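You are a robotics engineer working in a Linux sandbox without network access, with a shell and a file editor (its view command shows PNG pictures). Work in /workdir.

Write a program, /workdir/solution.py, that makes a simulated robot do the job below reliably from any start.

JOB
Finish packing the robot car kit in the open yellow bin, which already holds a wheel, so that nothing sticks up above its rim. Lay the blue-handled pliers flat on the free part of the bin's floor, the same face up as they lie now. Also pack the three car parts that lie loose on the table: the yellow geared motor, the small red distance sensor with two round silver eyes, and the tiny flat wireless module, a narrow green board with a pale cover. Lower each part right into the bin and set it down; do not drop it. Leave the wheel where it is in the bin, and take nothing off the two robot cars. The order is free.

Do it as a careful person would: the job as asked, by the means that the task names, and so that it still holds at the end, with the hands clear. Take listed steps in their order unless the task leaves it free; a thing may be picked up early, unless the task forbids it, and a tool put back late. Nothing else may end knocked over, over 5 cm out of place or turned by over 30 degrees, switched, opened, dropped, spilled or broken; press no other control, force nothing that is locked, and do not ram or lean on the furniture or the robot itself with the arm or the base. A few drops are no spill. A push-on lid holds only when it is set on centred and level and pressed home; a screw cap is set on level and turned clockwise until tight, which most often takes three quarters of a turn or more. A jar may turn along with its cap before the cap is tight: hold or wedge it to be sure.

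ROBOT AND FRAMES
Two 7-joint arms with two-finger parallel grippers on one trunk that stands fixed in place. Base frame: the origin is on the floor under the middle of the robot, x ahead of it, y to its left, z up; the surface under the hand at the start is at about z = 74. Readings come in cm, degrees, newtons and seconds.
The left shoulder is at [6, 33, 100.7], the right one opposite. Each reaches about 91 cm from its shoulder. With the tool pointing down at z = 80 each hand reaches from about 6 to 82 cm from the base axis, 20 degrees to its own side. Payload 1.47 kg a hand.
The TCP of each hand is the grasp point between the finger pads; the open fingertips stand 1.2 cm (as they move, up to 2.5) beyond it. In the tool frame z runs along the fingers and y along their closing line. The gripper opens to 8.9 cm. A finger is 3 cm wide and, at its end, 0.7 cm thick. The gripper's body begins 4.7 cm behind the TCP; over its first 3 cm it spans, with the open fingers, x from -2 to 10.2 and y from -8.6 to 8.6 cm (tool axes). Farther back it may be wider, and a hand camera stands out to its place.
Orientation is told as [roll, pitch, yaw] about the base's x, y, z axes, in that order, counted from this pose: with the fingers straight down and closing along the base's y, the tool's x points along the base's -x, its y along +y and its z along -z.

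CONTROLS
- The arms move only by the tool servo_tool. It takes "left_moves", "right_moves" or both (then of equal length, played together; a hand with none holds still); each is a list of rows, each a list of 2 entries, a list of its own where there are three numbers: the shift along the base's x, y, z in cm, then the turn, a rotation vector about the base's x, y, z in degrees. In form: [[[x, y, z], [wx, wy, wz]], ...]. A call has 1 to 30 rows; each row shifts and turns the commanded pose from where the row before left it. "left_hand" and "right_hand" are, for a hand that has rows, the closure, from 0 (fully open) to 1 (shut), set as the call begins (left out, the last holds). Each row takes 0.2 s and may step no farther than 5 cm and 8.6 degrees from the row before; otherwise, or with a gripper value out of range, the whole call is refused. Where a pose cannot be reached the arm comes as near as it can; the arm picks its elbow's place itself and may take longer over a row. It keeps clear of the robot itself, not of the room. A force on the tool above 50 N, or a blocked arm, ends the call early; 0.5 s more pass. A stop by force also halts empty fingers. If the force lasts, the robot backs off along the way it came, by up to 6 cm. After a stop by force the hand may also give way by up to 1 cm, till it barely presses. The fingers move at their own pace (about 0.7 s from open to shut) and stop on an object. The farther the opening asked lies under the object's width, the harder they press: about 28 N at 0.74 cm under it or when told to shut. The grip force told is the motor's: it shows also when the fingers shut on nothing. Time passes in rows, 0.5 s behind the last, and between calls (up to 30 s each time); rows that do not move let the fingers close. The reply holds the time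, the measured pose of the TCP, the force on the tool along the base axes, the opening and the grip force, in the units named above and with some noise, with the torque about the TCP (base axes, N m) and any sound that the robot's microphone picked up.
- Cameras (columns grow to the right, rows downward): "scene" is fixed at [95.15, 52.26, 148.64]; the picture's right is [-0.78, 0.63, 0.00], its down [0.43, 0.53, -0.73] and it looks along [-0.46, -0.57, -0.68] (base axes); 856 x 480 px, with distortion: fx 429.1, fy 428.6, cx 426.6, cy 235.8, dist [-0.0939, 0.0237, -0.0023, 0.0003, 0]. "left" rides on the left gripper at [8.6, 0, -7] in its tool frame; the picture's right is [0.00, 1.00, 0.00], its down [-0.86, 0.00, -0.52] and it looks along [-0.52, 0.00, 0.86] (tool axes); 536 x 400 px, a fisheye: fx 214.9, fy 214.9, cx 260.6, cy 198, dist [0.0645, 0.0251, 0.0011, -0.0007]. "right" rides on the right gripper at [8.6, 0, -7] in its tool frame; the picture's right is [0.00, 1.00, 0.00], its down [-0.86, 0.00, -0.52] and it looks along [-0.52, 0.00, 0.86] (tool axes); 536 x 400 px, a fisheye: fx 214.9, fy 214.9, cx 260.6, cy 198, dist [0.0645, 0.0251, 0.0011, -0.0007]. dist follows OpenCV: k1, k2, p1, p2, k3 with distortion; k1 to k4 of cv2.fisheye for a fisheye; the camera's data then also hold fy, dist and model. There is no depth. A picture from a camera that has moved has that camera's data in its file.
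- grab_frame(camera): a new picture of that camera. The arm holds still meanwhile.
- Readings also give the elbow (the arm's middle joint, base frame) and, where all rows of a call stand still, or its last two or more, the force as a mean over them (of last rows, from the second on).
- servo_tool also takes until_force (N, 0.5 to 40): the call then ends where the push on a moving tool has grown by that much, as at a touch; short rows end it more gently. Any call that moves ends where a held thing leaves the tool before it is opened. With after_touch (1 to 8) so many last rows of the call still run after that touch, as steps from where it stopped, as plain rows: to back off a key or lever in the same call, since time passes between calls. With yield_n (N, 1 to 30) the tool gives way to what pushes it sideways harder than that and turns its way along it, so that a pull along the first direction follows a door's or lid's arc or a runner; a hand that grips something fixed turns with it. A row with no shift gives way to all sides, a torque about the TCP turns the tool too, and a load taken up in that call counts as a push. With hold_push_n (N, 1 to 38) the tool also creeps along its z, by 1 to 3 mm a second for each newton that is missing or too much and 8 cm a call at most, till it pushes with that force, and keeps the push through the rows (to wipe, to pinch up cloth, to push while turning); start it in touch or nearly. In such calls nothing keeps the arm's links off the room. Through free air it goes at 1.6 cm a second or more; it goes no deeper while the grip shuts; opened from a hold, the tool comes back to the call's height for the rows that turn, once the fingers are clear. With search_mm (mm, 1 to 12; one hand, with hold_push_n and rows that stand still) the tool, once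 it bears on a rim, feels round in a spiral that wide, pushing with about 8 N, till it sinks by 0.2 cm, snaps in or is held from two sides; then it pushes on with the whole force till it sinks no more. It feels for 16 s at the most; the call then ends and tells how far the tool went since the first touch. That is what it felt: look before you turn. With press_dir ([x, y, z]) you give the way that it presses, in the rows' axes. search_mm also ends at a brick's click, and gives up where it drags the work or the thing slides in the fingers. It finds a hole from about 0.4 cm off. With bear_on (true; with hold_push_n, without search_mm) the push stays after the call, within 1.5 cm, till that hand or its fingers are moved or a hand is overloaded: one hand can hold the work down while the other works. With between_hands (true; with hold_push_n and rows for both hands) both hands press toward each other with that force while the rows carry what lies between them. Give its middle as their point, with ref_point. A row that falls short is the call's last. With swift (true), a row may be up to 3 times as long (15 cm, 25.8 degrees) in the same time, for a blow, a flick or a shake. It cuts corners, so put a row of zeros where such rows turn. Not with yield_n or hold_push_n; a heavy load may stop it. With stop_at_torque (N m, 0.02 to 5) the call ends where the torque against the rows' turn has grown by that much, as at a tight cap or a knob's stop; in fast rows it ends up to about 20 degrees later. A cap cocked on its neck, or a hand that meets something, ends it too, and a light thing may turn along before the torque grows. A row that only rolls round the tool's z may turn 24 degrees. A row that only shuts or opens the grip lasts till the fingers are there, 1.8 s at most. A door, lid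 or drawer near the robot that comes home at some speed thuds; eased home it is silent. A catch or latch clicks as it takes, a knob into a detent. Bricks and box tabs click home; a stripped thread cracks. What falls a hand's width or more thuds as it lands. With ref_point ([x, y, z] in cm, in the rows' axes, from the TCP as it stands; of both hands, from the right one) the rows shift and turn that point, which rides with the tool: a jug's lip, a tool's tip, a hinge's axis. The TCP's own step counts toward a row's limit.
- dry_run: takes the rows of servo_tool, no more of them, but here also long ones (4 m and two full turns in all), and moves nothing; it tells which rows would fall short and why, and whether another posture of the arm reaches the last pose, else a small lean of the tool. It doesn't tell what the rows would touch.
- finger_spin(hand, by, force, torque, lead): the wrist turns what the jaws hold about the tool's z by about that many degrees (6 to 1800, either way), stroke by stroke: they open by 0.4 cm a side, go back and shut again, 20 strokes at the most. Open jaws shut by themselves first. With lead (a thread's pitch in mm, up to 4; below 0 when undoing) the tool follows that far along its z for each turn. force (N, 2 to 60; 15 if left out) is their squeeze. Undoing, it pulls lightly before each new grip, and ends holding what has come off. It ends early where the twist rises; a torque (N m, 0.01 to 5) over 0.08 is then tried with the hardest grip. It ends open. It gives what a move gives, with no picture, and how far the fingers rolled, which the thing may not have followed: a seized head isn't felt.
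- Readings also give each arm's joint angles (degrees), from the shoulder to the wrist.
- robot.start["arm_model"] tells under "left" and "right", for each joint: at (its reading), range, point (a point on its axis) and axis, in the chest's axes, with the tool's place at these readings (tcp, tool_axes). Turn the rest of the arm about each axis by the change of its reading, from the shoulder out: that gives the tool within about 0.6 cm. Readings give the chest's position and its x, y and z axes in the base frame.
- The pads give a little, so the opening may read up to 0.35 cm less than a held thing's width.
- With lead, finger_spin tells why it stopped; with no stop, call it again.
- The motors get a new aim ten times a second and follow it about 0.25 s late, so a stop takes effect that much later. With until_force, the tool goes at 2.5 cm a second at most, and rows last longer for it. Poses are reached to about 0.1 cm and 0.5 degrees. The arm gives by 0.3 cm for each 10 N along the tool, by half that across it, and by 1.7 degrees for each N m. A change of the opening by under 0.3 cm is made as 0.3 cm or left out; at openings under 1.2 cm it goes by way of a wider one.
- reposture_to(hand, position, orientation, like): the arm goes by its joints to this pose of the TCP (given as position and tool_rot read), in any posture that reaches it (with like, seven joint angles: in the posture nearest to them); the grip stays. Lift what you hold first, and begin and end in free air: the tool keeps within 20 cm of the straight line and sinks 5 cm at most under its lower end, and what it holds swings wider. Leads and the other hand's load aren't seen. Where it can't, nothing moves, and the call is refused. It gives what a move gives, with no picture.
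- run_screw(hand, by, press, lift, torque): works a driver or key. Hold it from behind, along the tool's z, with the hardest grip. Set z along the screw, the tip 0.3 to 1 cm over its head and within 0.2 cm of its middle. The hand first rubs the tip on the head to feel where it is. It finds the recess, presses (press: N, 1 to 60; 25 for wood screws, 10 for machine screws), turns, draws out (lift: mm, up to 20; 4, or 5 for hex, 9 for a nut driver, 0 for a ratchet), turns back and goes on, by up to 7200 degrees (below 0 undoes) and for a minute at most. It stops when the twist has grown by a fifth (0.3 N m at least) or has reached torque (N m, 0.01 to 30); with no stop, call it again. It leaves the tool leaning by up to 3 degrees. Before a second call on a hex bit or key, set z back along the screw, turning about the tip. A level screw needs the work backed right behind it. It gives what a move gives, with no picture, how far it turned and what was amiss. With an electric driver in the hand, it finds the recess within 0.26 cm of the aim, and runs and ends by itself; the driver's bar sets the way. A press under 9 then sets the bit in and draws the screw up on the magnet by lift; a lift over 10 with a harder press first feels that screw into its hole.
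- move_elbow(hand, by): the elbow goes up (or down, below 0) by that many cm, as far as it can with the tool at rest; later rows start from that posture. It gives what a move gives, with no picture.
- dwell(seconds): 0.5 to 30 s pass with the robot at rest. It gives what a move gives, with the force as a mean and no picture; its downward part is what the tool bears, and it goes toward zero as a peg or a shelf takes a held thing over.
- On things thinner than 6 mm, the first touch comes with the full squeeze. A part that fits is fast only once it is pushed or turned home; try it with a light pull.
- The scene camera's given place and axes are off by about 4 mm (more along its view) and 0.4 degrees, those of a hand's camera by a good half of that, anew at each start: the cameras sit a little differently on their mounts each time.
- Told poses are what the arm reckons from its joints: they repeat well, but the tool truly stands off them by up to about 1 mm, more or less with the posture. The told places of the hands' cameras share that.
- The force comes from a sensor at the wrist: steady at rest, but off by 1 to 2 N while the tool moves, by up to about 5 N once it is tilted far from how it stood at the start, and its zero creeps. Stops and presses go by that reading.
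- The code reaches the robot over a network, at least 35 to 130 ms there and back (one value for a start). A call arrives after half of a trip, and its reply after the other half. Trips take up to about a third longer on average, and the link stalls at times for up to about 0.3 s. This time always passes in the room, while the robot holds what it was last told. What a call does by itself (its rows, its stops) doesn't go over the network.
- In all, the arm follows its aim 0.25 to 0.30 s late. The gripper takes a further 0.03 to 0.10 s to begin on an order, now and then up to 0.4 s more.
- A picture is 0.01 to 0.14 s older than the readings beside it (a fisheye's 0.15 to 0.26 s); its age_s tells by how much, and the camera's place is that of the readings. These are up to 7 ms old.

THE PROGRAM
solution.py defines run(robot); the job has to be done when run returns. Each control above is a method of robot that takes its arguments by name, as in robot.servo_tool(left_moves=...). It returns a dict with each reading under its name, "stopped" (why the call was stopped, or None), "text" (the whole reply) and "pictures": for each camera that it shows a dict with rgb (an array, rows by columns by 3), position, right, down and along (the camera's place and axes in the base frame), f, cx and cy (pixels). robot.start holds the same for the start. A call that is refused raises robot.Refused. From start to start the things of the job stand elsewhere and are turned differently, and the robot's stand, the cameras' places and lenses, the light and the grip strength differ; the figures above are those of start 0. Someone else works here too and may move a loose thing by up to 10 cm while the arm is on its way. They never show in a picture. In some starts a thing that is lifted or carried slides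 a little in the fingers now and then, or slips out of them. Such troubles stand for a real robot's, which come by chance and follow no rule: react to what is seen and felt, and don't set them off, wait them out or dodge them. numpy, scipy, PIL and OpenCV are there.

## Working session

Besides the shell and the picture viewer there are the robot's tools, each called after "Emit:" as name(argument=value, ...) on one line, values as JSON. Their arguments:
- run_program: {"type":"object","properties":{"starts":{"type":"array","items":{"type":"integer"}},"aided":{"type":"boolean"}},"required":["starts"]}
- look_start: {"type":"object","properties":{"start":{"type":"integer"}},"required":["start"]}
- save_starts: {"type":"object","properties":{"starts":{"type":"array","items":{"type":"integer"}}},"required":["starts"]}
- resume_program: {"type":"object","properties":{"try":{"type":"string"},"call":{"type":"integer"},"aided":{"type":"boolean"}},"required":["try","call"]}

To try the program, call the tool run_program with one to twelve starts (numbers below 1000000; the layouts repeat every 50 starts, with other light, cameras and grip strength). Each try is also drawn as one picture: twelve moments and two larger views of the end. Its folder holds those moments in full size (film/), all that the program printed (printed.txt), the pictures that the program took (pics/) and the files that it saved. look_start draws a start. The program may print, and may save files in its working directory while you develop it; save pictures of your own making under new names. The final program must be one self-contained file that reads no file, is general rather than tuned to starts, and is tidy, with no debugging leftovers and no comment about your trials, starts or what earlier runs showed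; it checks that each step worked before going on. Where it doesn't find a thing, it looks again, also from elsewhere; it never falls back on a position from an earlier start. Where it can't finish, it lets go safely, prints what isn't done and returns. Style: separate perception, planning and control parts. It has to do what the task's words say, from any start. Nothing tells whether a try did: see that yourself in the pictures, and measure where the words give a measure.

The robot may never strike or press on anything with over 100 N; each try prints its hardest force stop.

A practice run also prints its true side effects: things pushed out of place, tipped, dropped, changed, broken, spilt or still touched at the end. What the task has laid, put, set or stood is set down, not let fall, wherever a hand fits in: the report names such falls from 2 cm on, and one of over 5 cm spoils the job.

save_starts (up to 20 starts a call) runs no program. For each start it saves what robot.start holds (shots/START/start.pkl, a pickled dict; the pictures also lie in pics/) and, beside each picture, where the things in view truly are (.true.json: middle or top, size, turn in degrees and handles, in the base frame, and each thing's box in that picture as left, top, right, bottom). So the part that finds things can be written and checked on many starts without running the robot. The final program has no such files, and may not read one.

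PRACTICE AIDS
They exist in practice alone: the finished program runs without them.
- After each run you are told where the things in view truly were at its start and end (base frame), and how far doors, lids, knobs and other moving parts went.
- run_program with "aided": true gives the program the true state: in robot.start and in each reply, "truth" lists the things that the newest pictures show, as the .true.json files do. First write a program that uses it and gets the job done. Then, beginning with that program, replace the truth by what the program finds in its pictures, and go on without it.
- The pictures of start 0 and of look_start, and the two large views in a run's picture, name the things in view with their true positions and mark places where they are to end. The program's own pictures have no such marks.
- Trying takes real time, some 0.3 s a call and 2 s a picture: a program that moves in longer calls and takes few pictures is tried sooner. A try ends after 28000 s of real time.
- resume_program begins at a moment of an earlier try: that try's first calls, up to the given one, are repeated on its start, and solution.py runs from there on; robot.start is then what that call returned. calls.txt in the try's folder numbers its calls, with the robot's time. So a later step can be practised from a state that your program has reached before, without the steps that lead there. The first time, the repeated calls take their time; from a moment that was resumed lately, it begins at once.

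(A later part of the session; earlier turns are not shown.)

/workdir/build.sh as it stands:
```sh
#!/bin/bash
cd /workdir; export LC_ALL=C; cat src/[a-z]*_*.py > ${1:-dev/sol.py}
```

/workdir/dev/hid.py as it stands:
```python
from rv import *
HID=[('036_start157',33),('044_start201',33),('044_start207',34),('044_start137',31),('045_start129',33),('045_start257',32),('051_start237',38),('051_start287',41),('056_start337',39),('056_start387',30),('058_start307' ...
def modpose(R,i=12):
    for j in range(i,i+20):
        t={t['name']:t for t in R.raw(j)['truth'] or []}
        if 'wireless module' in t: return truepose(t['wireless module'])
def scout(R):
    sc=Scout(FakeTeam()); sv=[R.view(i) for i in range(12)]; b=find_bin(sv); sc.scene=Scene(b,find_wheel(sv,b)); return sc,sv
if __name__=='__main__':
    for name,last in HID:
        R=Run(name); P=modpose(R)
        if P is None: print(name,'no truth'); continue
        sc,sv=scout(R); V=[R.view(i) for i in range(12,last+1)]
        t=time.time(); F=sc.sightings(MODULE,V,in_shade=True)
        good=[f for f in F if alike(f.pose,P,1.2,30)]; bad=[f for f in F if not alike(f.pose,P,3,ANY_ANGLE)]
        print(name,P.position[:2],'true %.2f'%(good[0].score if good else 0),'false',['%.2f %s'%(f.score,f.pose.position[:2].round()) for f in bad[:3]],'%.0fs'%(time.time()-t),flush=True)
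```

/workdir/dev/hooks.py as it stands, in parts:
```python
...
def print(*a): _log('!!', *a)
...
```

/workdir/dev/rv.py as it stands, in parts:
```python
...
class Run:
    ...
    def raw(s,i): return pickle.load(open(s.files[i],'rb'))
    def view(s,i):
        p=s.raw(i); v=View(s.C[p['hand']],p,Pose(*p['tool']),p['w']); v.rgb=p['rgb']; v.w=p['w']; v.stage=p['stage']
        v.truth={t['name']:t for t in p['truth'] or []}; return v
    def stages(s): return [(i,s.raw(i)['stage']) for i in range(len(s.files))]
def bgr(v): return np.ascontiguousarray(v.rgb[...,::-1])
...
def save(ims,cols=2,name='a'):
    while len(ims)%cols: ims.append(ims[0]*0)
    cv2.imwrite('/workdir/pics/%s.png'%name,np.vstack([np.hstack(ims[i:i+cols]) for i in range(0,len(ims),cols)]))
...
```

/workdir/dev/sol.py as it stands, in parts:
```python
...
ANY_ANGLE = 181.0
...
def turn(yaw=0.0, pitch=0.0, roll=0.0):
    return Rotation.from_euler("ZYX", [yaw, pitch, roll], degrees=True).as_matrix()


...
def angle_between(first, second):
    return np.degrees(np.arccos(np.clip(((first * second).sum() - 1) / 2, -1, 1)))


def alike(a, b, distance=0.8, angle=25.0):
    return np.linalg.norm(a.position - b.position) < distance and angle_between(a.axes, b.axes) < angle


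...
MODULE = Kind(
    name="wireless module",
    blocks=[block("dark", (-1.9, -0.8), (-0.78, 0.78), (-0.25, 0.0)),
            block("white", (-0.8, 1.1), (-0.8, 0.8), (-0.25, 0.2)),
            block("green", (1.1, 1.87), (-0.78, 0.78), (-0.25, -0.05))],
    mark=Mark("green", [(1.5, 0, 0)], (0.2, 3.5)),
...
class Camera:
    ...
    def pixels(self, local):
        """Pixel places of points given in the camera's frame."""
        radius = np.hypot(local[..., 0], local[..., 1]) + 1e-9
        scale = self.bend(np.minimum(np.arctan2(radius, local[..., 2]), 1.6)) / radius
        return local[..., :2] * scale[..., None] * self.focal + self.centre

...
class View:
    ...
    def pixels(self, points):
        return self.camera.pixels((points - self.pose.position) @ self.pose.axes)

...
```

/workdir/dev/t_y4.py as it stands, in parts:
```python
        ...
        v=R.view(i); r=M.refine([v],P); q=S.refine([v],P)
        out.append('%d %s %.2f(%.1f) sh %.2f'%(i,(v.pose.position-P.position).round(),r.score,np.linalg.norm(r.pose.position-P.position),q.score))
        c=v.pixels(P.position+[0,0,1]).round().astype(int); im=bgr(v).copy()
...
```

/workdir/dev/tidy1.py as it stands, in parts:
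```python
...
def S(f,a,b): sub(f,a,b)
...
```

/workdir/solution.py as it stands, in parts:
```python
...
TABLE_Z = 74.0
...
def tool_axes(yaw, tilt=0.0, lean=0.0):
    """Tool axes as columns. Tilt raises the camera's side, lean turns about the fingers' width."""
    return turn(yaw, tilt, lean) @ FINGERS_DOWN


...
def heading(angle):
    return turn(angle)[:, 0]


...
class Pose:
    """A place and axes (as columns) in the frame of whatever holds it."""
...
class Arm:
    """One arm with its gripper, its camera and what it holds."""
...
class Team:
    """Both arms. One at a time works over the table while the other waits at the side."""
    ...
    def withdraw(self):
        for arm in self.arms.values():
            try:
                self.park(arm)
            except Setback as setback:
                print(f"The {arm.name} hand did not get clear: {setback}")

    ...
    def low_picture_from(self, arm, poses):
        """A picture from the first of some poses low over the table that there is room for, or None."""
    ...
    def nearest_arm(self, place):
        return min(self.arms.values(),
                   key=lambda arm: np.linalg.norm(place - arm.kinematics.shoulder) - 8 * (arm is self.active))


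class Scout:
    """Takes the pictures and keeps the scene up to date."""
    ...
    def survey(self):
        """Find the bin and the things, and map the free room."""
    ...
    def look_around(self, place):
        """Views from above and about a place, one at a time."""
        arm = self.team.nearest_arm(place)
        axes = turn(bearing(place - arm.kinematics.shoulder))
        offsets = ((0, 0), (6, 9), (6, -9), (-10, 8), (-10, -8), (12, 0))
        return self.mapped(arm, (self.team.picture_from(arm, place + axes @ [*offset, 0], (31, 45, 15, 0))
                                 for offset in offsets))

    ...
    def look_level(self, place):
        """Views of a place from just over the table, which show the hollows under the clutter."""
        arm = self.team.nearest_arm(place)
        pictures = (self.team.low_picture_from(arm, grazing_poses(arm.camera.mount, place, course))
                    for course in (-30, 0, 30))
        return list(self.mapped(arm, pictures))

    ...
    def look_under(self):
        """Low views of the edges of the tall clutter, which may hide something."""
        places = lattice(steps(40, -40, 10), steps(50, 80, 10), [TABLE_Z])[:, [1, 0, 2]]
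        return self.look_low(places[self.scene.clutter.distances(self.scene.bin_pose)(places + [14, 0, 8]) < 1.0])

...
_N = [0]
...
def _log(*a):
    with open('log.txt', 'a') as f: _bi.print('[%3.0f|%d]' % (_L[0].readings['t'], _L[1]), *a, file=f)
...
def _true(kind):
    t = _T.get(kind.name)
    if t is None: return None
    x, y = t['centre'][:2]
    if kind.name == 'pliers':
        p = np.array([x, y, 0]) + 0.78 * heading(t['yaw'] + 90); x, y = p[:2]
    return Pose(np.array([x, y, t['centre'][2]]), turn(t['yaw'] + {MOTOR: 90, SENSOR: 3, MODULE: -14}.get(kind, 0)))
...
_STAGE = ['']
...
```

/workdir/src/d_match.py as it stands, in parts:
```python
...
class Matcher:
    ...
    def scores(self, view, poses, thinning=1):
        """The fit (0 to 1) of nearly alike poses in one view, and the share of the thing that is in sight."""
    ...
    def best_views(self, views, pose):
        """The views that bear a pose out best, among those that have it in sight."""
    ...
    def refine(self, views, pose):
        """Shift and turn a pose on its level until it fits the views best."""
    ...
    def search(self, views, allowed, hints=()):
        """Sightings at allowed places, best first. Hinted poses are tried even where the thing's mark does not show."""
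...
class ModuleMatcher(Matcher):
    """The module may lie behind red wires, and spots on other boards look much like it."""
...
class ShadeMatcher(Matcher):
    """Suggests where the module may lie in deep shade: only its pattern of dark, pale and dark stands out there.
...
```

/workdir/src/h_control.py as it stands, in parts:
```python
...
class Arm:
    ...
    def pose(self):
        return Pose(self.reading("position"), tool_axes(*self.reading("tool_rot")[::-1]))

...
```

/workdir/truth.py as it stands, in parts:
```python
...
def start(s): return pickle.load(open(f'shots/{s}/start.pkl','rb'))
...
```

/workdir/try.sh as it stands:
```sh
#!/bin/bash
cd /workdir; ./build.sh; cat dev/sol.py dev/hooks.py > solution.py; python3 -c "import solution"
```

```bash
cd /workdir/runs; for s in 90 97 98 87 51 128; do echo == $s; grep -v "measure\|held\|carry\|lower\|pinch\|confirm\|close_in" 068_start$s/log.txt | cut -c1-220; done
```

```text
== 90
[ 42|38] survey [31.01 15.03] -0.1 true [31.0, 15.0] 0.0 wheel [3.5 5.5] wire - | plie 0.92 [50.26  9.23] | gear 0.75 [ 36.54 -25.35] | dist 0.91 [64.37 12.36]
[ 42|38] plan geared right site [0.5  0.   1.83] flip -1 skew 0 tilt 0 lean 0 play 1.0 strain 0.00 cost 0.73 lvl 0.4 -> [ 2.5  -0.75] [180.   0.  -5.]
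[ 42|38] plan distan left site [0.  0.  1.6] flip 1 skew 0 tilt 10 lean 0 play 1.0 strain 0.08 cost 0.65 lvl 0.4 -> [ 3.5 -4. ] [180.  10.   5.]
[207|132] search_edges True #34
[207|132] search #12-34 0.70 [82.06 16.26]
[308|174] plan distan left site [0.  0.  1.6] flip 1 skew 0 tilt 10 lean 0 play 1.0 strain 0.08 cost 0.60 lvl 0.4 -> [ 3.5 -4. ] [180.  10.   5.]
[417|215] look_level [51.  1.] 3 #50
[417|215] plan_rake err [ 0.46  0.16 -0.05] -10 tilt 0/0 at [51.13  1.19]
[417|215] would ('Pull', [10, 15, 8, 13, 6])
== 97
[ 41|38] survey [36.02 10.05] 0.0 true [36.0, 10.0] 0.0 wheel [3.5 5.5] wire - | plie 0.92 [57.76 14.07] | gear 0.75 [ 36.85 -15.87] | dist 0.88 [72.41  8.39]
[ 41|38] plan geared right site [0.5  0.   1.83] flip -1 skew 0 tilt 0 lean 0 play 1.0 strain 0.00 cost 0.74 lvl 0.4 -> [ 2.5  -0.75] [180.   0.  -5.]
[ 41|38] plan distan left site [0.  0.  1.6] flip 1 skew 0 tilt 10 lean 0 play 1.0 strain 0.36 cost 0.98 lvl 0.4 -> [ 3.5 -4. ] [180.  10.   5.]
[163|107] candidates #29 ['0.45 [48. 20.]', '0.36 [ 49. -31.]', '0.36 [43. 30.]', '0.35 [ 53. -64.]', '0.34 [ 64. -31.]', '0.34 [ 54. -28.]']
[260|155] search_edges False #38
[282|158]   setback the tool did not get to its pose in look_level
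[292|163] look_level [20. 35.] 1 #39
[301|168] look_level [48. 27.] 1 #40
[310|173] look_level [48. 19.] 1 #41
[326|183] look_level [52. 11.] 2 #43
[357|198] look_level [48.  3.] 3 #46
[382|208] look_level [ 51. -13.] 2 #48
[407|219] look_level [ 26. -21.] 2 #50
[427|229] look_level [ 49. -29.] 2 #52
[455|244] look_level [ 25. -37.] 3 #55
[466|249] look_level [ 38. -45.] 1 #56
[466|249] candidates #56 ['0.75 [52.  9.]', '0.72 [26. 44.]', '0.69 [46. 17.]', '0.69 [ 51. -15.]', '0.64 [54. 14.]', '0.59 [48.  4.]']
[663|357] search_hollows False #77
[663|357]   setback it is not to be seen in search
[663|357] search #12-77 -
[663|357] !! wireless module: it is not to be seen
[663|357] plan pliers left site [-2.   -1.92  1.44] flip 1 skew 0 tilt 10 lean 0 play 0.6 strain 0.08 cost 1.45 lvl 0.4 -> [-0.75 -3.75] [-90.  10. -10.]
[727|383] plan geared right site [0.5  0.   1.83] flip -1 skew 0 tilt 0 lean 0 play 1.0 strain 0.00 cost 1.03 lvl 0.4 -> [ 2.75 -0.75] [180.   0.  -5.]
[793|409] plan distan left site [0.  0.  1.6] flip 1 skew 0 tilt 10 lean 0 play 1.0 strain 0.34 cost 0.96 lvl 0.4 -> [ 3.5 -4. ] [180.  10.   5.]
[861|436] !! Not done: wireless module
== 98
[ 44|38] survey [31.04 15.01] -0.0 true [31.0, 15.0] 0.0 wheel [3.5  5.75] wire - | plie 0.92 [52.85  8.32] | gear 0.78 [37.25 -6.46] | dist 0.86 [ 62.1  -18.15]
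[ 44|38] plan geared right site [0.5  0.   1.83] flip -1 skew 0 tilt 0 lean 0 play 1.0 strain 0.00 cost 0.65 lvl 0.4 -> [ 2.5 -0.5] [180.   0.  -5.]
[ 44|38] plan distan right site [0.  0.  1.6] flip -1 skew 0 tilt 10 lean -10 play 1.0 strain 0.81 cost 1.32 lvl 0.4 -> [ 3.5  -3.75] [-170.   10.   10.]
[204|127] candidates #33 ['0.39 [ 56. -22.]', '0.39 [ 51. -32.]', '0.38 [42. 30.]', '0.36 [47. 19.]', '0.33 [15. 21.]', '0.33 [ 46. -10.]']
[300|173] search_edges False #42
[338|183] look_level [48. 30.] 2 #44
[361|193] look_level [49. 22.] 2 #46
[361|193] look_level [58. 14.] 0 #46
[394|208] look_level [48.  6.] 3 #49
[427|223] look_level [52. -2.] 3 #52
[451|233] look_level [ 54. -10.] 2 #54
[477|243] look_level [ 49. -18.] 2 #56
[510|259] look_level [ 46. -26.] 3 #59
[542|274] look_level [ 25. -34.] 3 #62
[562|284] look_level [ 37. -42.] 2 #64
[571|289] look_level [ 24. -50.] 1 #65
[571|289] candidates #65 ['0.80 [51.  9.]', '0.69 [ 51. -16.]', '0.67 [54. 14.]', '0.63 [49.  4.]', '0.55 [ 53. -26.]', '0.54 [ 49. -45.]']
[619|315] search_hollows True #70
[619|315] search #12-70 0.56 [81.95 23.79]
[739|371] look_level [51.  9.] 3 #83
[739|371] plan_rake err [ 0.15 -0.51 -0.05] 15 tilt 0/0 at [50.92  8.78]
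[739|371] would ('Pull', [0, 12, 8, 14, 6])
== 87
[ 41|38] survey [31.14 -4.97] 0.1 true [31.0, -5.0] 0.0 wheel [3.5  5.25] wire - | plie 0.90 [56.91  9.89] | gear 0.73 [ 45.78 -22.45] | dist 0.88 [ 64.93 -23.43]
[ 41|38] plan geared right site [0.5  0.   1.83] flip -1 skew 0 tilt 0 lean 0 play 1.0 strain 0.42 cost 1.32 lvl 0.4 -> [ 2.5 -1. ] [180.   0.  -5.]
[ 41|38] plan distan right site [0.  0.  1.6] flip 1 skew 0 tilt -10 lean 0 play 1.0 strain 0.40 cost 1.45 lvl 0.4 -> [ 2.75 -4.  ] [180.   0.   5.]
[177|117] search_edges True #31
[177|117] search #12-31 0.66 [85.12  4.04]
[276|155] look_level [54.  9.] 2 #40
[276|155] plan_rake err [ 0.32  0.04 -0.05] -2 tilt 0/0 at [53.98  9.01]
[276|155] would ('Pull', [-15, 18, 8, 16, 6])
== 51
[ 44|38] survey [31.1  14.93] -0.2 true [31.0, 15.0] 0.0 wheel [3.5 5.5] wire 0.64 [79.8  14.37] | plie 0.92 [56.06 15.26] | gear 0.69 [ 37.57 -11.58] | dist 0.87 [61.32  0.42]
[ 44|38] plan geared right site [0.5  0.   1.83] flip -1 skew 0 tilt 0 lean 0 play 1.0 strain 0.00 cost 0.76 lvl 0.4 -> [ 2.5  -0.75] [180.   0.  -5.]
[ 44|38] plan distan right site [0.  0.  1.6] flip 1 skew 0 tilt 10 lean 0 play 1.0 strain 0.39 cost 0.92 lvl 0.4 -> [ 3.5 -4. ] [180.  10.   5.]
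[155|83] plan distan left site [0.  0.  1.6] flip 1 skew 0 tilt 10 lean 0 play 1.0 strain 0.39 cost 0.92 lvl 0.4 -> [ 3.5 -4. ] [180.  10.   5.]
[276|125] look_level [49. -1.] 3 #28
[276|125] plan_rake err [ 0.2   0.17 -0.05] -3 tilt 0/0 at [48.66 -0.57]
[276|125] would ('Pull', [0, 15, 8, 11, 6])
== 128
[ 42|38] survey [31.1  15.17] -0.6 true [31.0, 15.0] 0.0 wheel [3.5 5.5] wire 0.74 [81.46 13.91] | plie 0.89 [51.32 12.55] | gear 0.76 [ 28.4  -21.96] | dist 0.89 [64.45 11.81]
[ 42|38] plan geared right site [0.5  0.   1.83] flip -1 skew 0 tilt 10 lean 0 play 1.0 strain 0.08 cost 0.75 lvl 0.4 -> [ 2.25 -0.75] [180.  10.  -5.]
[ 42|38] plan distan left site [0.  0.  1.6] flip 1 skew 0 tilt 10 lean 0 play 1.0 strain 0.31 cost 0.88 lvl 0.4 -> [ 3.5 -4. ] [180.  10.   5.]
[147|83] plan distan left site [0.  0.  1.6] flip 1 skew 0 tilt 10 lean 0 play 1.0 strain 0.31 cost 0.83 lvl 0.4 -> [ 3.5 -4. ] [180.  10.   5.]
[264|124] look_level [50. -1.] 3 #28
[264|124] plan_rake err [ 0.46  0.31 -0.05] -2 tilt 0/0 at [50.34 -1.13]
[264|124] would ('Pull', [20, 15, 8, 9, 6])
```

```bash
cd /workdir/dev && cat > t_z2.py <<'E'
from hid import *
ims=[]
for name,rng in (('068_start97',range(57,62)),('068_start98',range(66,71))):
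    R=Run(name); P=modpose(R); M=ModuleMatcher(MODULE); S=ShadeMatcher()
    for i in rng:
        v=R.view(i); r=M.refine([v],P); q=S.refine([v],P)
        print(name[-2:],'%d %s %.2f(%.1f) sh %.2f'%(i,(v.pose.position-P.position).round(),r.score,np.linalg.norm(r.pose.position-P.position),q.score))
        c=v.pixels(P.position+[0,0,1]).round().astype(int); im=bgr(v).copy()
        im=cv2.copyMakeBorder(im,100,100,100,100,0)[c[1]+60:c[1]+140,c[0]+60:c[0]+140]
        im=np.ascontiguousarray(cv2.resize(im,None,fx=4,fy=4,interpolation=cv2.INTER_CUBIC)); cv2.putText(im,name[-2:]+' %d'%i,(5,20),0,0.6,(255,0,255),2); ims.append(im)
save(ims,5)
E
python3 t_z2.py
```

```text
97 57 [-17.  12.  17.] 0.30(0.6) sh 0.75
97 58 [-19.  -5.  20.] 0.25(1.0) sh 0.50
97 59 [-13.   1.  17.] 0.28(1.2) sh 0.55
97 60 [-11.  -7.  29.] 0.00(0.0) sh 0.45
97 61 [-29.  15.  17.] 0.51(0.6) sh 0.68
98 66 [-14.  15.  29.] 0.62(0.6) sh 0.68
98 67 [-20.   6.  17.] 0.56(0.4) sh 0.75
98 68 [-20.  -6.  20.] 0.30(0.9) sh 0.68
98 69 [-14.   4.  24.] 0.29(0.3) sh 0.56
98 70 [ -9. -19.  17.] 0.00(0.0) sh 0.54
```

View /workdir/pics/a.png

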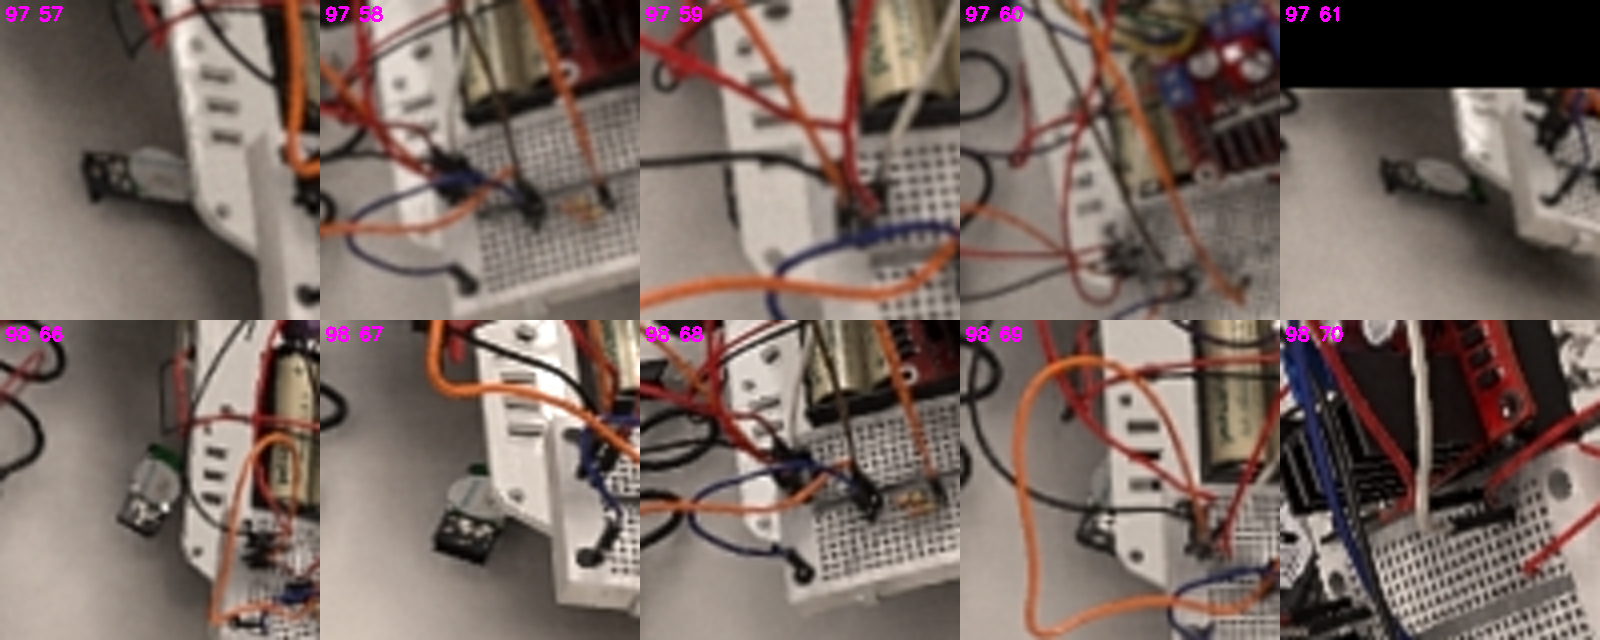

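```bash
cd /workdir && cat > dev/x_fan.py <<'E'

def run(robot):
    team = Team(robot); scout = Scout(team); scout.survey(); sc = scout.scene
    P = _true(MODULE) or None
    for a in team.arms.values():
        if _true(MODULE) is None: list(scout.look_around(sc.bin_pose.position + [50, 5, 0]))
    P = _true(MODULE).position if _true(MODULE) else _TRUE0[0]
    list(scout.look_under()); scout.look_level(P)
    _STAGE.append('fan')
    arm = team.nearest_arm(P)
    for course in (-75, -60, -45, -30, 0, 30, 45, 60):
        for h in (13, 17):
            axes = tool_axes(course, -45)
            poses = [Pose(np.r_[P[:2], TABLE_Z + h] - b * heading(course) - axes @ arm.camera.mount.position, axes) for b in (15, 17, 19, 21, 23, 25, 27, 30)]
            p = team.low_picture_from(arm, poses)
            _log(course, h, p and ('#%d' % (_N[0] - 1), (np.array(p[0]['position']) - P).round()))
    team.withdraw()
_TRUE0 = [None]
_run0 = run
def run(robot):
    for t in robot.start.get('truth') or []:
        if t['name'] == 'wireless module': _TRUE0[0] = np.array(t['centre'], float)
    _pic = Arm.picture
    def pic(s):
        r = _pic(s)
        if _true(MODULE): _TRUE0[0] = _true(MODULE).position
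        return r
    Arm.picture = pic
    _run0(robot)
E
sed -i 's/    P = _true(MODULE) or None//; s/    for a in team.arms.values():$//; s/        if _true(MODULE) is None: list(scout.look_around(sc.bin_pose.position + \[50, 5, 0\]))//; s/    P = _true(MODULE).position if _true(MODULE) else _TRUE0\[0\]/    P = _TRUE0[0]/' dev/x_fan.py; head -12 dev/x_fan.py; ./try.sh; cat dev/x_fan.py >> solution.py; python3 -c "import solution"
```

```text
def run(robot):
    team = Team(robot); scout = Scout(team); scout.survey(); sc = scout.scene



    P = _TRUE0[0]
    list(scout.look_under()); scout.look_level(P)
    _STAGE.append('fan')
    arm = team.nearest_arm(P)
    for course in (-75, -60, -45, -30, 0, 30, 45, 60):
        for h in (13, 17):
```

Emit:
run_program(starts=[90,97,98], aided=true)

```text
start 90: the program ran to its end; ended at 258 s after 155 calls; force stops 0; side effects: none; picture: runs/069_start90/film.png
truly, at the start (base frame, cm): pliers middle [50.1, 9.8, 74.8], turned -149.0 degrees; parts bin top [31.0, 15.0, 74.4], turned 0.0 degrees; wireless module middle [81.6, 16.1, 74.3], turned 103.0 degrees; parts bin middle [31.0, 15.0, 80.2], turned 0.0 degrees; geared motor middle [36.5, -25.3, 75.1], turned 125.0 degrees; distance sensor middle [64.5, 12.3, 74.9], turned -13.0 degrees; spare wheel middle [34.4, 20.5, 75.6], turned -90.0 degrees; marker pen middle [48.0, 31.0, 74.9], turned -70.0 degrees; cross screwdriver middle [47.5, 48.0, 75.5], turned -78.0 degrees; empty tape core middle [48.5, -10.5, 74.9], turned -90.0 degrees; tester plunger middle [52.5, -17.3, 75.9], slid to -0.0 (shut 0.0, open 0.8); insulating tape middle [54.0, -4.0, 74.9], turned -90.0 degrees; jumper wire middle [77.1, -7.5, 86.1]; battery tester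 middle [52.5, -21.5, 75.3], turned -90.0 degrees; jumper wire middle [78.8, -7.5, 86.9]; jumper wire middle [77.5, -7.9, 85.4]
truly, at the end (base frame, cm): pliers middle [50.1, 9.8, 74.8], turned -149.0 degrees; wireless module middle [81.6, 16.1, 74.3], turned 103.0 degrees; parts bin middle [31.0, 15.0, 80.2], turned 0.0 degrees; geared motor middle [36.5, -25.3, 75.1], turned 125.0 degrees; distance sensor middle [64.5, 12.3, 74.9], turned -13.0 degrees; sponge middle [38.5, -59.0, 75.6]; cross screwdriver middle [47.5, 48.0, 75.5], turned -78.0 degrees; alkaline battery middle [50.5, -45.4, 75.1], turned 0.0 degrees; rechargeable battery middle [50.5, -40.0, 75.1], turned 0.0 degrees; alkaline battery middle [51.1, -42.7, 75.1], turned 0.0 degrees; blue battery tray middle [50.5, -40.0, 75.1], turned -90.0 degrees; rechargeable battery middle [51.1, -37.3, 75.1], turned 0.0 degrees; rechargeable battery middle [50.5, -34.6, 75.1], turned 0.0 degrees; marker pen middle [48.0, 31.0, 74.9], turned -70.0 degrees
truly, parts that move: tester plunger slides from 0 (shut) to 8 (open) mm: -0 at the start, -0 to -0 on the way, -0 at the end; test wheel turns from 0 (shut) to 360 (open) degrees: -0 at the start, -0 to -0 on the way, -0 at the end; voltage dial turns from 0 (shut) to 270 (open) degrees: 0 at the start, 0 to 0 on the way, 0 at the end; supply switch turns from -12 (shut) to 12 (open) degrees: -12 at the start, -12 to -12 on the way, -12 at the end; station switch turns from -12 (shut) to 12 (open) degrees: -12 at the start, -12 to -12 on the way, -12 at the end; caster wheel turns from 0 (shut) to 360 (open) degrees: 2.8 at the start, 2.8 to 2.8 on the way, 2.8 at the end; upload button slides from 0 (shut) to 1 (open) mm: -0 at the start, -0 to -0 on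 the way, -0 at the end; drive wheel turns from 0 (shut) to 360 (open) degrees: -0 at the start, -0 to -0 on the way, -0 at the end

start 97: the program ran to its end; ended at 203 s after 124 calls; force stops 0; side effects: none; picture: runs/069_start97/film.png
truly, at the start (base frame, cm): pliers middle [57.7, 13.3, 74.8], turned -2.0 degrees; parts bin top [36.0, 10.0, 74.4], turned 0.0 degrees; wireless module middle [87.3, 18.6, 74.3], turned -76.0 degrees; parts bin middle [36.0, 10.0, 80.2], turned 0.0 degrees; geared motor middle [36.9, -15.9, 75.1], turned -96.0 degrees; distance sensor middle [72.2, 8.3, 74.9], turned -46.0 degrees; spare wheel middle [39.4, 15.5, 75.6], turned -90.0 degrees; empty tape core middle [53.5, -15.5, 74.9], turned -90.0 degrees; marker pen middle [53.0, 26.0, 74.9], turned -70.0 degrees; insulating tape middle [59.0, -9.0, 74.9], turned -90.0 degrees; tester plunger middle [57.5, -22.3, 75.9], slid to -0.0 (shut 0.0, open 0.8); battery tester middle [57.5, -26.5, 75.3], turned -90.0 degrees; cross screwdriver middle [52.5, 43.0, 75.5], turned -78.0 degrees
truly, at the end (base frame, cm): pliers middle [57.7, 13.3, 74.8], turned -2.0 degrees; wireless module middle [87.3, 18.6, 74.3], turned -76.0 degrees; parts bin middle [36.0, 10.0, 80.2], turned 0.0 degrees; geared motor middle [36.9, -15.9, 75.1], turned -96.0 degrees; distance sensor middle [72.2, 8.3, 74.9], turned -46.0 degrees; kitchen scale tare button middle [32.4, 68.5, 75.9], slid to -0.0 (shut 0.0, open 0.2); sponge middle [43.5, -64.0, 75.6]; cross screwdriver middle [52.5, 43.0, 75.5], turned -78.0 degrees; rechargeable battery middle [55.5, -45.0, 75.1], turned 0.0 degrees; rechargeable battery middle [55.5, -39.6, 75.1], turned 0.0 degrees; alkaline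 battery middle [55.5, -50.4, 75.1], turned 0.0 degrees; rechargeable battery middle [56.1, -42.3, 75.1], turned 0.0 degrees; alkaline battery middle [56.1, -47.7, 75.1], turned 0.0 degrees; blue battery tray middle [55.5, -45.0, 75.1], turned -90.0 degrees
truly, parts that move: tester plunger slides from 0 (shut) to 8 (open) mm: -0 at the start, -0 to -0 on the way, -0 at the end; kitchen scale tare button slides from 0 (shut) to 2 (open) mm: -0 at the start, -0 to -0 on the way, -0 at the end; test wheel turns from 0 (shut) to 360 (open) degrees: -0 at the start, -0 to -0 on the way, -0 at the end; voltage dial turns from 0 (shut) to 270 (open) degrees: 0 at the start, 0 to 0 on the way, 0 at the end; supply switch turns from -12 (shut) to 12 (open) degrees: -12 at the start, -12 to -12 on the way, -12 at the end; upload button slides from 0 (shut) to 1 (open) mm: -0 at the start, -0 to -0 on the way, -0 at the end; caster wheel turns from 0 (shut) to 360 (open) degrees: 2.8 at the start, 2.8 to 2.8 on the way, 2.8 at the end; drive wheel turns from 0 (shut) to 360 (open) degrees: -0 at the start, -0 to -0 on the way, -0 at the end

start 98: the program ran to its end; ended at 256 s after 149 calls; force stops 0; side effects: none; picture: runs/069_start98/film.png
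truly, at the start (base frame, cm): pliers middle [52.8, 9.0, 74.8], turned 178.0 degrees; parts bin top [31.0, 15.0, 74.4], turned 0.0 degrees; wireless module middle [81.8, 24.3, 74.3], turned -10.0 degrees; parts bin middle [31.0, 15.0, 80.2], turned 0.0 degrees; geared motor middle [37.2, -6.6, 75.1], turned -135.0 degrees; distance sensor middle [62.1, -18.5, 74.9], turned -79.0 degrees; spare wheel middle [34.4, 20.5, 75.6], turned -90.0 degrees; marker pen middle [48.0, 31.0, 74.9], turned -70.0 degrees; empty tape core middle [48.5, -10.5, 74.9], turned -90.0 degrees; tester plunger middle [52.5, -17.3, 75.9], slid to -0.0 (shut 0.0, open 0.8); insulating tape middle [54.0, -4.0, 74.9], turned -90.0 degrees; battery tester middle [52.5, -21.5, 75.3], turned -90.0 degrees
truly, at the end (base frame, cm): pliers middle [52.8, 9.0, 74.8], turned 178.0 degrees; wireless module middle [81.8, 24.3, 74.3], turned -10.0 degrees; parts bin middle [31.0, 15.0, 80.2], turned 0.0 degrees; geared motor middle [37.2, -6.6, 75.1], turned -135.0 degrees; distance sensor middle [62.1, -18.5, 74.9], turned -79.0 degrees; sponge middle [38.5, -59.0, 75.6]; cross screwdriver middle [47.5, 48.0, 75.5], turned -78.0 degrees; alkaline battery middle [50.5, -45.4, 75.1], turned 0.0 degrees; rechargeable battery middle [50.5, -40.0, 75.1], turned 0.0 degrees; alkaline battery middle [51.1, -42.7, 75.1], turned 0.0 degrees; blue battery tray middle [50.5, -40.0, 75.1], turned -90.0 degrees; rechargeable battery middle [51.1, -37.3, 75.1], turned 0.0 degrees; rechargeable battery middle [50.5, -34.6, 75.1], turned 0.0 degrees; marker pen middle [48.0, 31.0, 74.9], turned -70.0 degrees; kitchen scale tare button middle [27.4, 73.5, 75.9], slid to -0.0 (shut 0.0, open 0.2)
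truly, parts that move: tester plunger slides from 0 (shut) to 8 (open) mm: -0 at the start, -0 to -0 on the way, -0 at the end; test wheel turns from 0 (shut) to 360 (open) degrees: -0 at the start, -0 to -0 on the way, -0 at the end; voltage dial turns from 0 (shut) to 270 (open) degrees: 0 at the start, 0 to 0 on the way, 0 at the end; supply switch turns from -12 (shut) to 12 (open) degrees: -12 at the start, -12 to -12 on the way, -12 at the end; station switch turns from -12 (shut) to 12 (open) degrees: -12 at the start, -12 to -12 on the way, -12 at the end; temperature dial turns from 0 (shut) to 270 (open) degrees: 0 at the start, 0 to 0 on the way, 0 at the end; caster wheel turns from 0 (shut) to 360 (open) degrees: 2.8 at the start, 2.8 to 2.8 on the way, 2.8 at the end; upload button slides from 0 (shut) to 1 (open) mm: -0 at the start, -0 to -0 on the way, -0 at the end
```

```bash
cd /workdir/dev && grep -h "none\|None\|setback" ../runs/069_*/log.txt | cut -c1-60 | tr '\n' ';'; cat > t_z3.py <<'E'
from hid import *
ims=[]
for name in ('069_start90','069_start97','069_start98'):
    R=Run(name); P=modpose(R); M=ModuleMatcher(MODULE); S=ShadeMatcher(); row=[]; print()
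    for i,s in R.stages():
        if s not in('fan','look_level'): continue
        v=R.view(i); r=M.refine([v],P); q=S.refine([v],P)
        print(name[-2:],'%d %s %.2f(%.1f) sh %.2f'%(i,(v.pose.position-P.position).round(),r.score,np.linalg.norm(r.pose.position-P.position),q.score), end=' | ' if i%2 else '\n')
        c=v.pixels(P.position+[0,0,1]).round().astype(int); im=bgr(v).copy()
        im=cv2.copyMakeBorder(im,100,100,100,100,0)[c[1]+70:c[1]+130,c[0]+67:c[0]+133][::-1,::-1]
        im=np.ascontiguousarray(cv2.resize(im,None,fx=3,fy=3,interpolation=cv2.INTER_CUBIC)); cv2.putText(im,name[-2:]+' %d %.2f'%(i,r.score),(5,20),0,0.6,(255,0,255),2); row.append(im)
    while len(row)%9: row.append(row[0]*0)
    ims+=row
save(ims,9)
E
python3 t_z3.py
```

```text
[180|107] -75 13 None;[180|107] -75 17 None;[180|107] -60 13 None;[180|107] -60 17 None;[192|112] -45 17 None;[253|153] 60 13 None;[253|153] 60 17 None;[135|82] -75 13 None;[135|82] -75 17 None;[135|82] -60 13 None;[135|82] -60 17 None;[135|82] -45 13 None;[135|82] -45 17 None;[197|122] 60 13 None;[197|122] 60 17 None;[174|97] -75 13 None;[174|97] -75 17 None;[174|97] -60 13 None;[174|97] -60 17 None;[174|97] -45 13 None;[244|142] 60 13 None;
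90 22 [-23.  14.  10.] 0.46(0.8) sh 0.68
90 23 [-23.  -0.  10.] 0.40(0.6) sh 0.65 | 90 24 [-18. -11.  10.] 0.73(0.9) sh 0.68
90 25 [-21.  21.  13.] 0.33(1.7) sh 0.56 | 90 26 [-23.  14.  13.] 0.07(0.9) sh 0.52
90 27 [-26.  15.  17.] 0.27(1.1) sh 0.55 | 90 28 [-21.   0.  13.] 0.32(0.4) sh 0.63
90 29 [-23.  -0.  17.] 0.27(0.4) sh 0.62 | 90 30 [-18. -10.  13.] 0.67(0.5) sh 0.60
90 31 [-17.  -9.  17.] 0.63(0.3) sh 0.59 | 90 32 [-19. -19.  13.] 0.63(0.8) sh 0.69
90 33 [-19. -19.  17.] 0.66(0.6) sh 0.71 | 
97 18 [-25.  -0.  10.] 0.32(0.7) sh 0.67
97 19 [-23. -13.  10.] 0.35(0.9) sh 0.68 | 97 20 [-26.  15.  13.] 0.44(0.7) sh 0.72
97 21 [-23.  14.  17.] 0.31(0.5) sh 0.72 | 97 22 [-23.  -0.  13.] 0.34(0.2) sh 0.72
97 23 [-25.   0.  17.] 0.38(1.5) sh 0.74 | 97 24 [-22. -13.  13.] 0.24(0.9) sh 0.61
97 25 [-20. -12.  17.] 0.28(2.4) sh 0.53 | 97 26 [-18. -18.  13.] 0.27(0.5) sh 0.58
97 27 [-18. -18.  17.] 0.28(0.9) sh 0.58 | 
98 20 [-23.  14.  10.] 0.00(0.0) sh 0.80
98 21 [-25.   0.  10.] 0.00(0.3) sh 0.78 | 98 22 [-22. -12.  10.] 0.43(0.6) sh 0.77
98 23 [-21.  21.  17.] 0.49(0.1) sh 0.77 | 98 24 [-23.  13.  13.] 0.43(0.2) sh 0.79
98 25 [-26.  15.  17.] 0.47(0.1) sh 0.78 | 98 26 [-27.   0.  13.] 0.37(0.2) sh 0.77
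98 27 [-30.  -0.  17.] 0.40(0.7) sh 0.78 | 98 28 [-22. -12.  13.] 0.31(2.1) sh 0.55
98 29 [-20. -12.  17.] 0.00(0.0) sh 0.52 | 98 30 [-18. -18.  13.] 0.26(1.8) sh 0.55
98 31 [-16. -16.  17.] 0.27(1.4) sh 0.55 | 98 32 [-12. -22.  17.] 0.00(0.0) sh 0.43
```

View /workdir/pics/a.png

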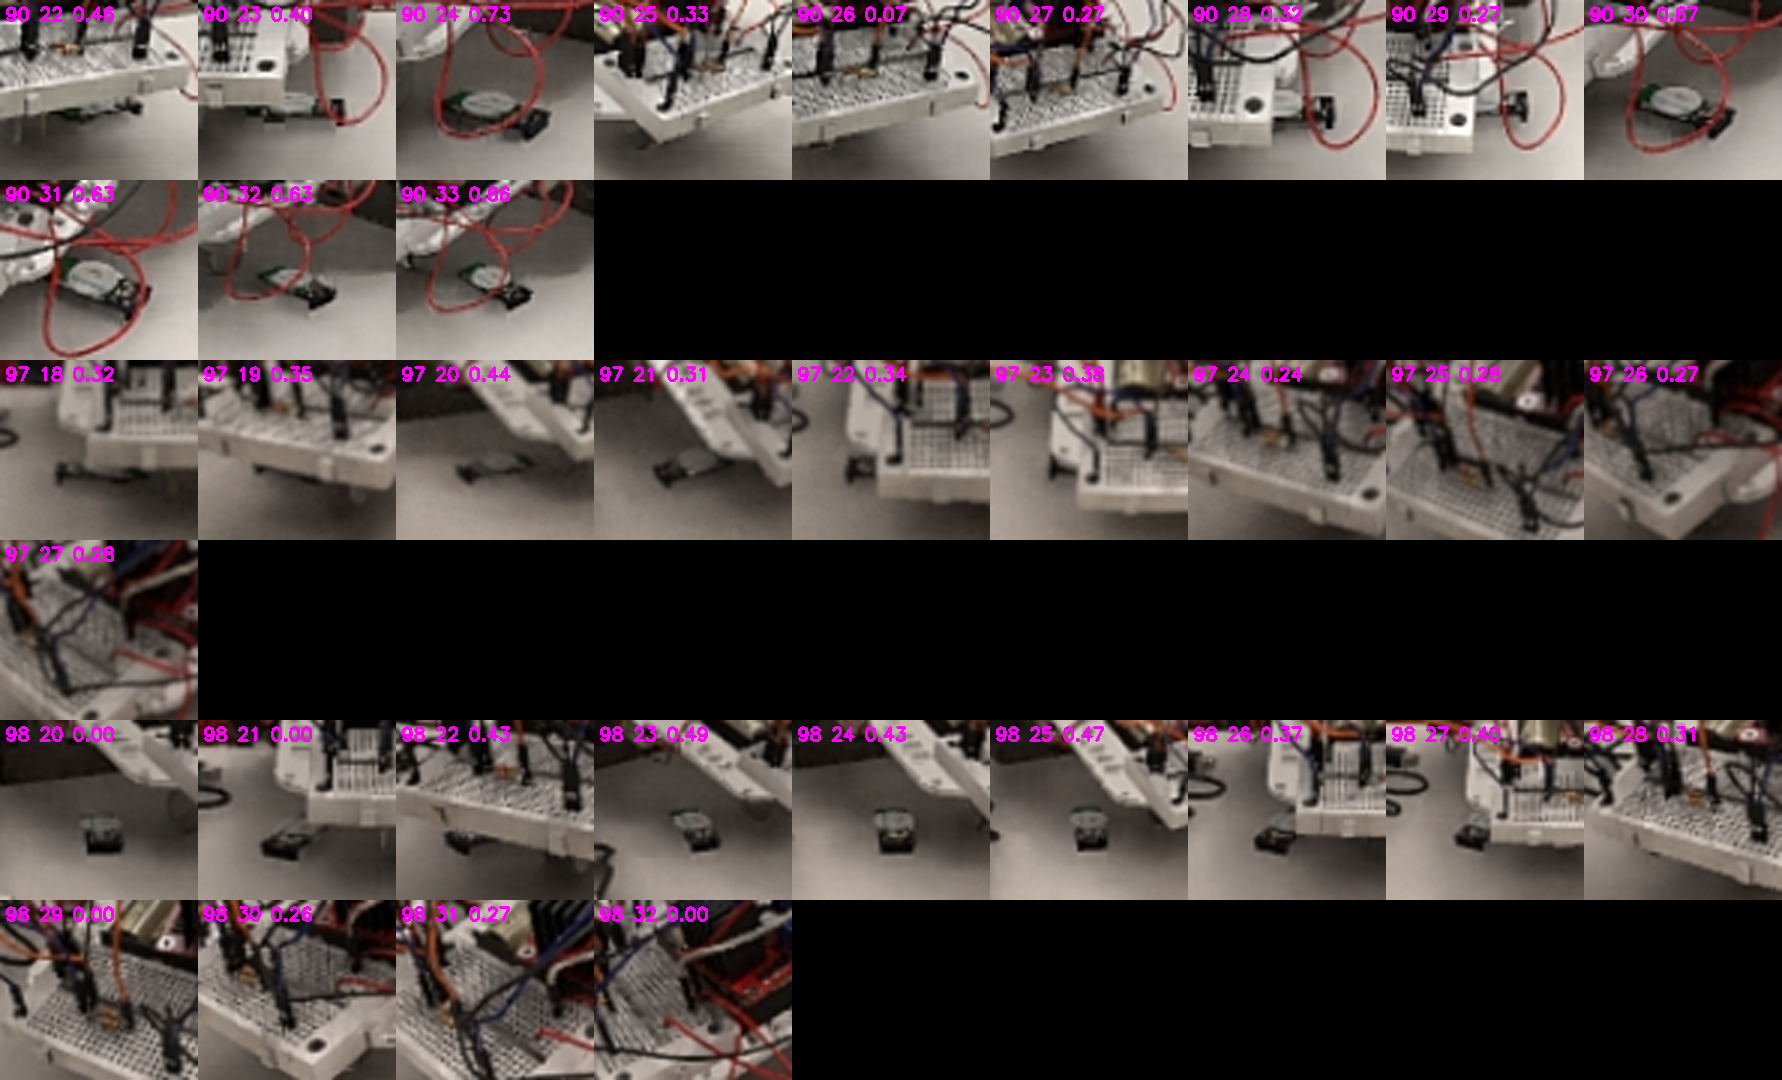

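```bash
cd /workdir/dev && cat > t_z4.py <<'E'
from hid import *
for name,g,places in (('068_start97',range(39,57),[(52,9),(26,44),(46,17),(51,-15),(54,14)]),('068_start98',range(43,66),[(51,9),(51,-16),(54,14),(49,4)])):
    R=Run(name); P=modpose(R); M=ModuleMatcher(MODULE); S=ShadeMatcher(); B=np.array(R.raw(20)['scene']['bin'][0])
    A=[R.view(i) for i,s in R.stages() if s in('look_level','search_hollows','search_edges')]
    for p in places:
        pl=B+[*p,0]; near=lambda o: np.linalg.norm(o-pl)<4; t=time.time()
        F=S.search(A,near); H=[f.pose for f in F[:4]]; H+=[Pose(h.position,turn(180)@h.axes) for h in H]
        G=M.search(A,near,H)
        def sh(f):
            V=S.best_views(A,f.pose); return np.mean([S.scores(v,[f.pose])[0][0] for v in V])
        print(name[-2:],p,'shade',['%s%.2f'%('*'*alike(f.pose,P,1.2,ANY_ANGLE),f.score) for f in F[:3]],'mod',['%s%.2f/%.2f e%.1f %.0f'%('*'*alike(f.pose,P,1.2,30),f.score,sh(f),np.linalg.norm(f.pose.position-P.position),angle_between(f.pose.axes,P.axes)) for f in G[:3]],'%.0fs'%(time.time()-t),flush=True)
E
python3 t_z4.py
```

```text
Traceback (most recent call last):
  File "/workdir/dev/t_z4.py", line 11, in <module>
    print(name[-2:],p,'shade',['%s%.2f'%('*'*alike(f.pose,P,1.2,ANY_ANGLE),f.score) for f in F[:3]],'mod',['%s%.2f/%.2f e%.1f %.0f'%('*'*alike(f.pose,P,1.2,30),f.score,sh(f),np.linalg.norm(f.pose.position-P.position),angle_between(f.pose.axes,P.axes)) for f in G[:3]],'%.0fs'%(time.time()-t),flush=True)
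                                         ~~~^~~~~~~~~~~~~~~~~~~~~~~~~~~~~~
TypeError: can't multiply sequence by non-int of type 'numpy.bool'
```

```bash
cd /workdir/dev && sed -i "s/'\*'\*alike(f.pose,P,1.2,ANY_ANGLE)/'*'*int(alike(f.pose,P,1.2,ANY_ANGLE))/; s/'\*'\*alike(f.pose,P,1.2,30)/'*'*int(alike(f.pose,P,1.2,30))/" t_z4.py && python3 t_z4.py
```

```text
97 (52, 9) shade ['*0.74', '*0.70', '*0.69'] mod ['*0.54/0.71 e0.6 0', '*0.42/0.70 e0.9 21', '0.39/0.68 e0.0 133'] 4s
97 (26, 44) shade ['0.73', '0.72', '0.69'] mod ['0.36/0.67 e42.9 144', '0.27/0.59 e40.5 20', '0.26/0.60 e44.4 178'] 1s
97 (46, 17) shade ['0.72', '0.69', '0.69'] mod ['0.46/0.68 e10.3 67', '0.45/0.56 e11.3 158', '0.41/0.55 e10.3 126'] 3s
97 (51, -15) shade ['0.71', '0.69', '0.68'] mod ['0.35/0.71 e23.9 99', '0.32/0.68 e25.3 34', '0.30/0.57 e22.4 126'] 2s
97 (54, 14) shade ['0.69', '0.65', '0.65'] mod ['0.31/0.62 e6.9 53', '0.27/0.68 e6.0 95', '0.25/0.65 e6.0 128'] 3s
98 (51, 9) shade ['*0.80', '*0.80', '*0.76'] mod ['*0.56/0.71 e0.6 12', '*0.56/0.71 e0.6 12', '0.42/0.75 e0.8 41'] 4s
98 (51, -16) shade ['0.70', '0.69', '0.68'] mod ['0.36/0.68 e24.3 46', '0.32/0.65 e26.7 36', '0.30/0.51 e26.2 157'] 2s
98 (54, 14) shade ['0.67', '0.67', '0.66'] mod ['0.32/0.68 e6.4 30', '0.32/0.68 e6.4 31', '0.31/0.62 e4.8 51'] 3s
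98 (49, 4) shade ['*0.66', '0.64', '0.63'] mod ['0.35/0.63 e5.5 30', '0.32/0.62 e6.5 74', '0.32/0.62 e4.4 62'] 3s
```

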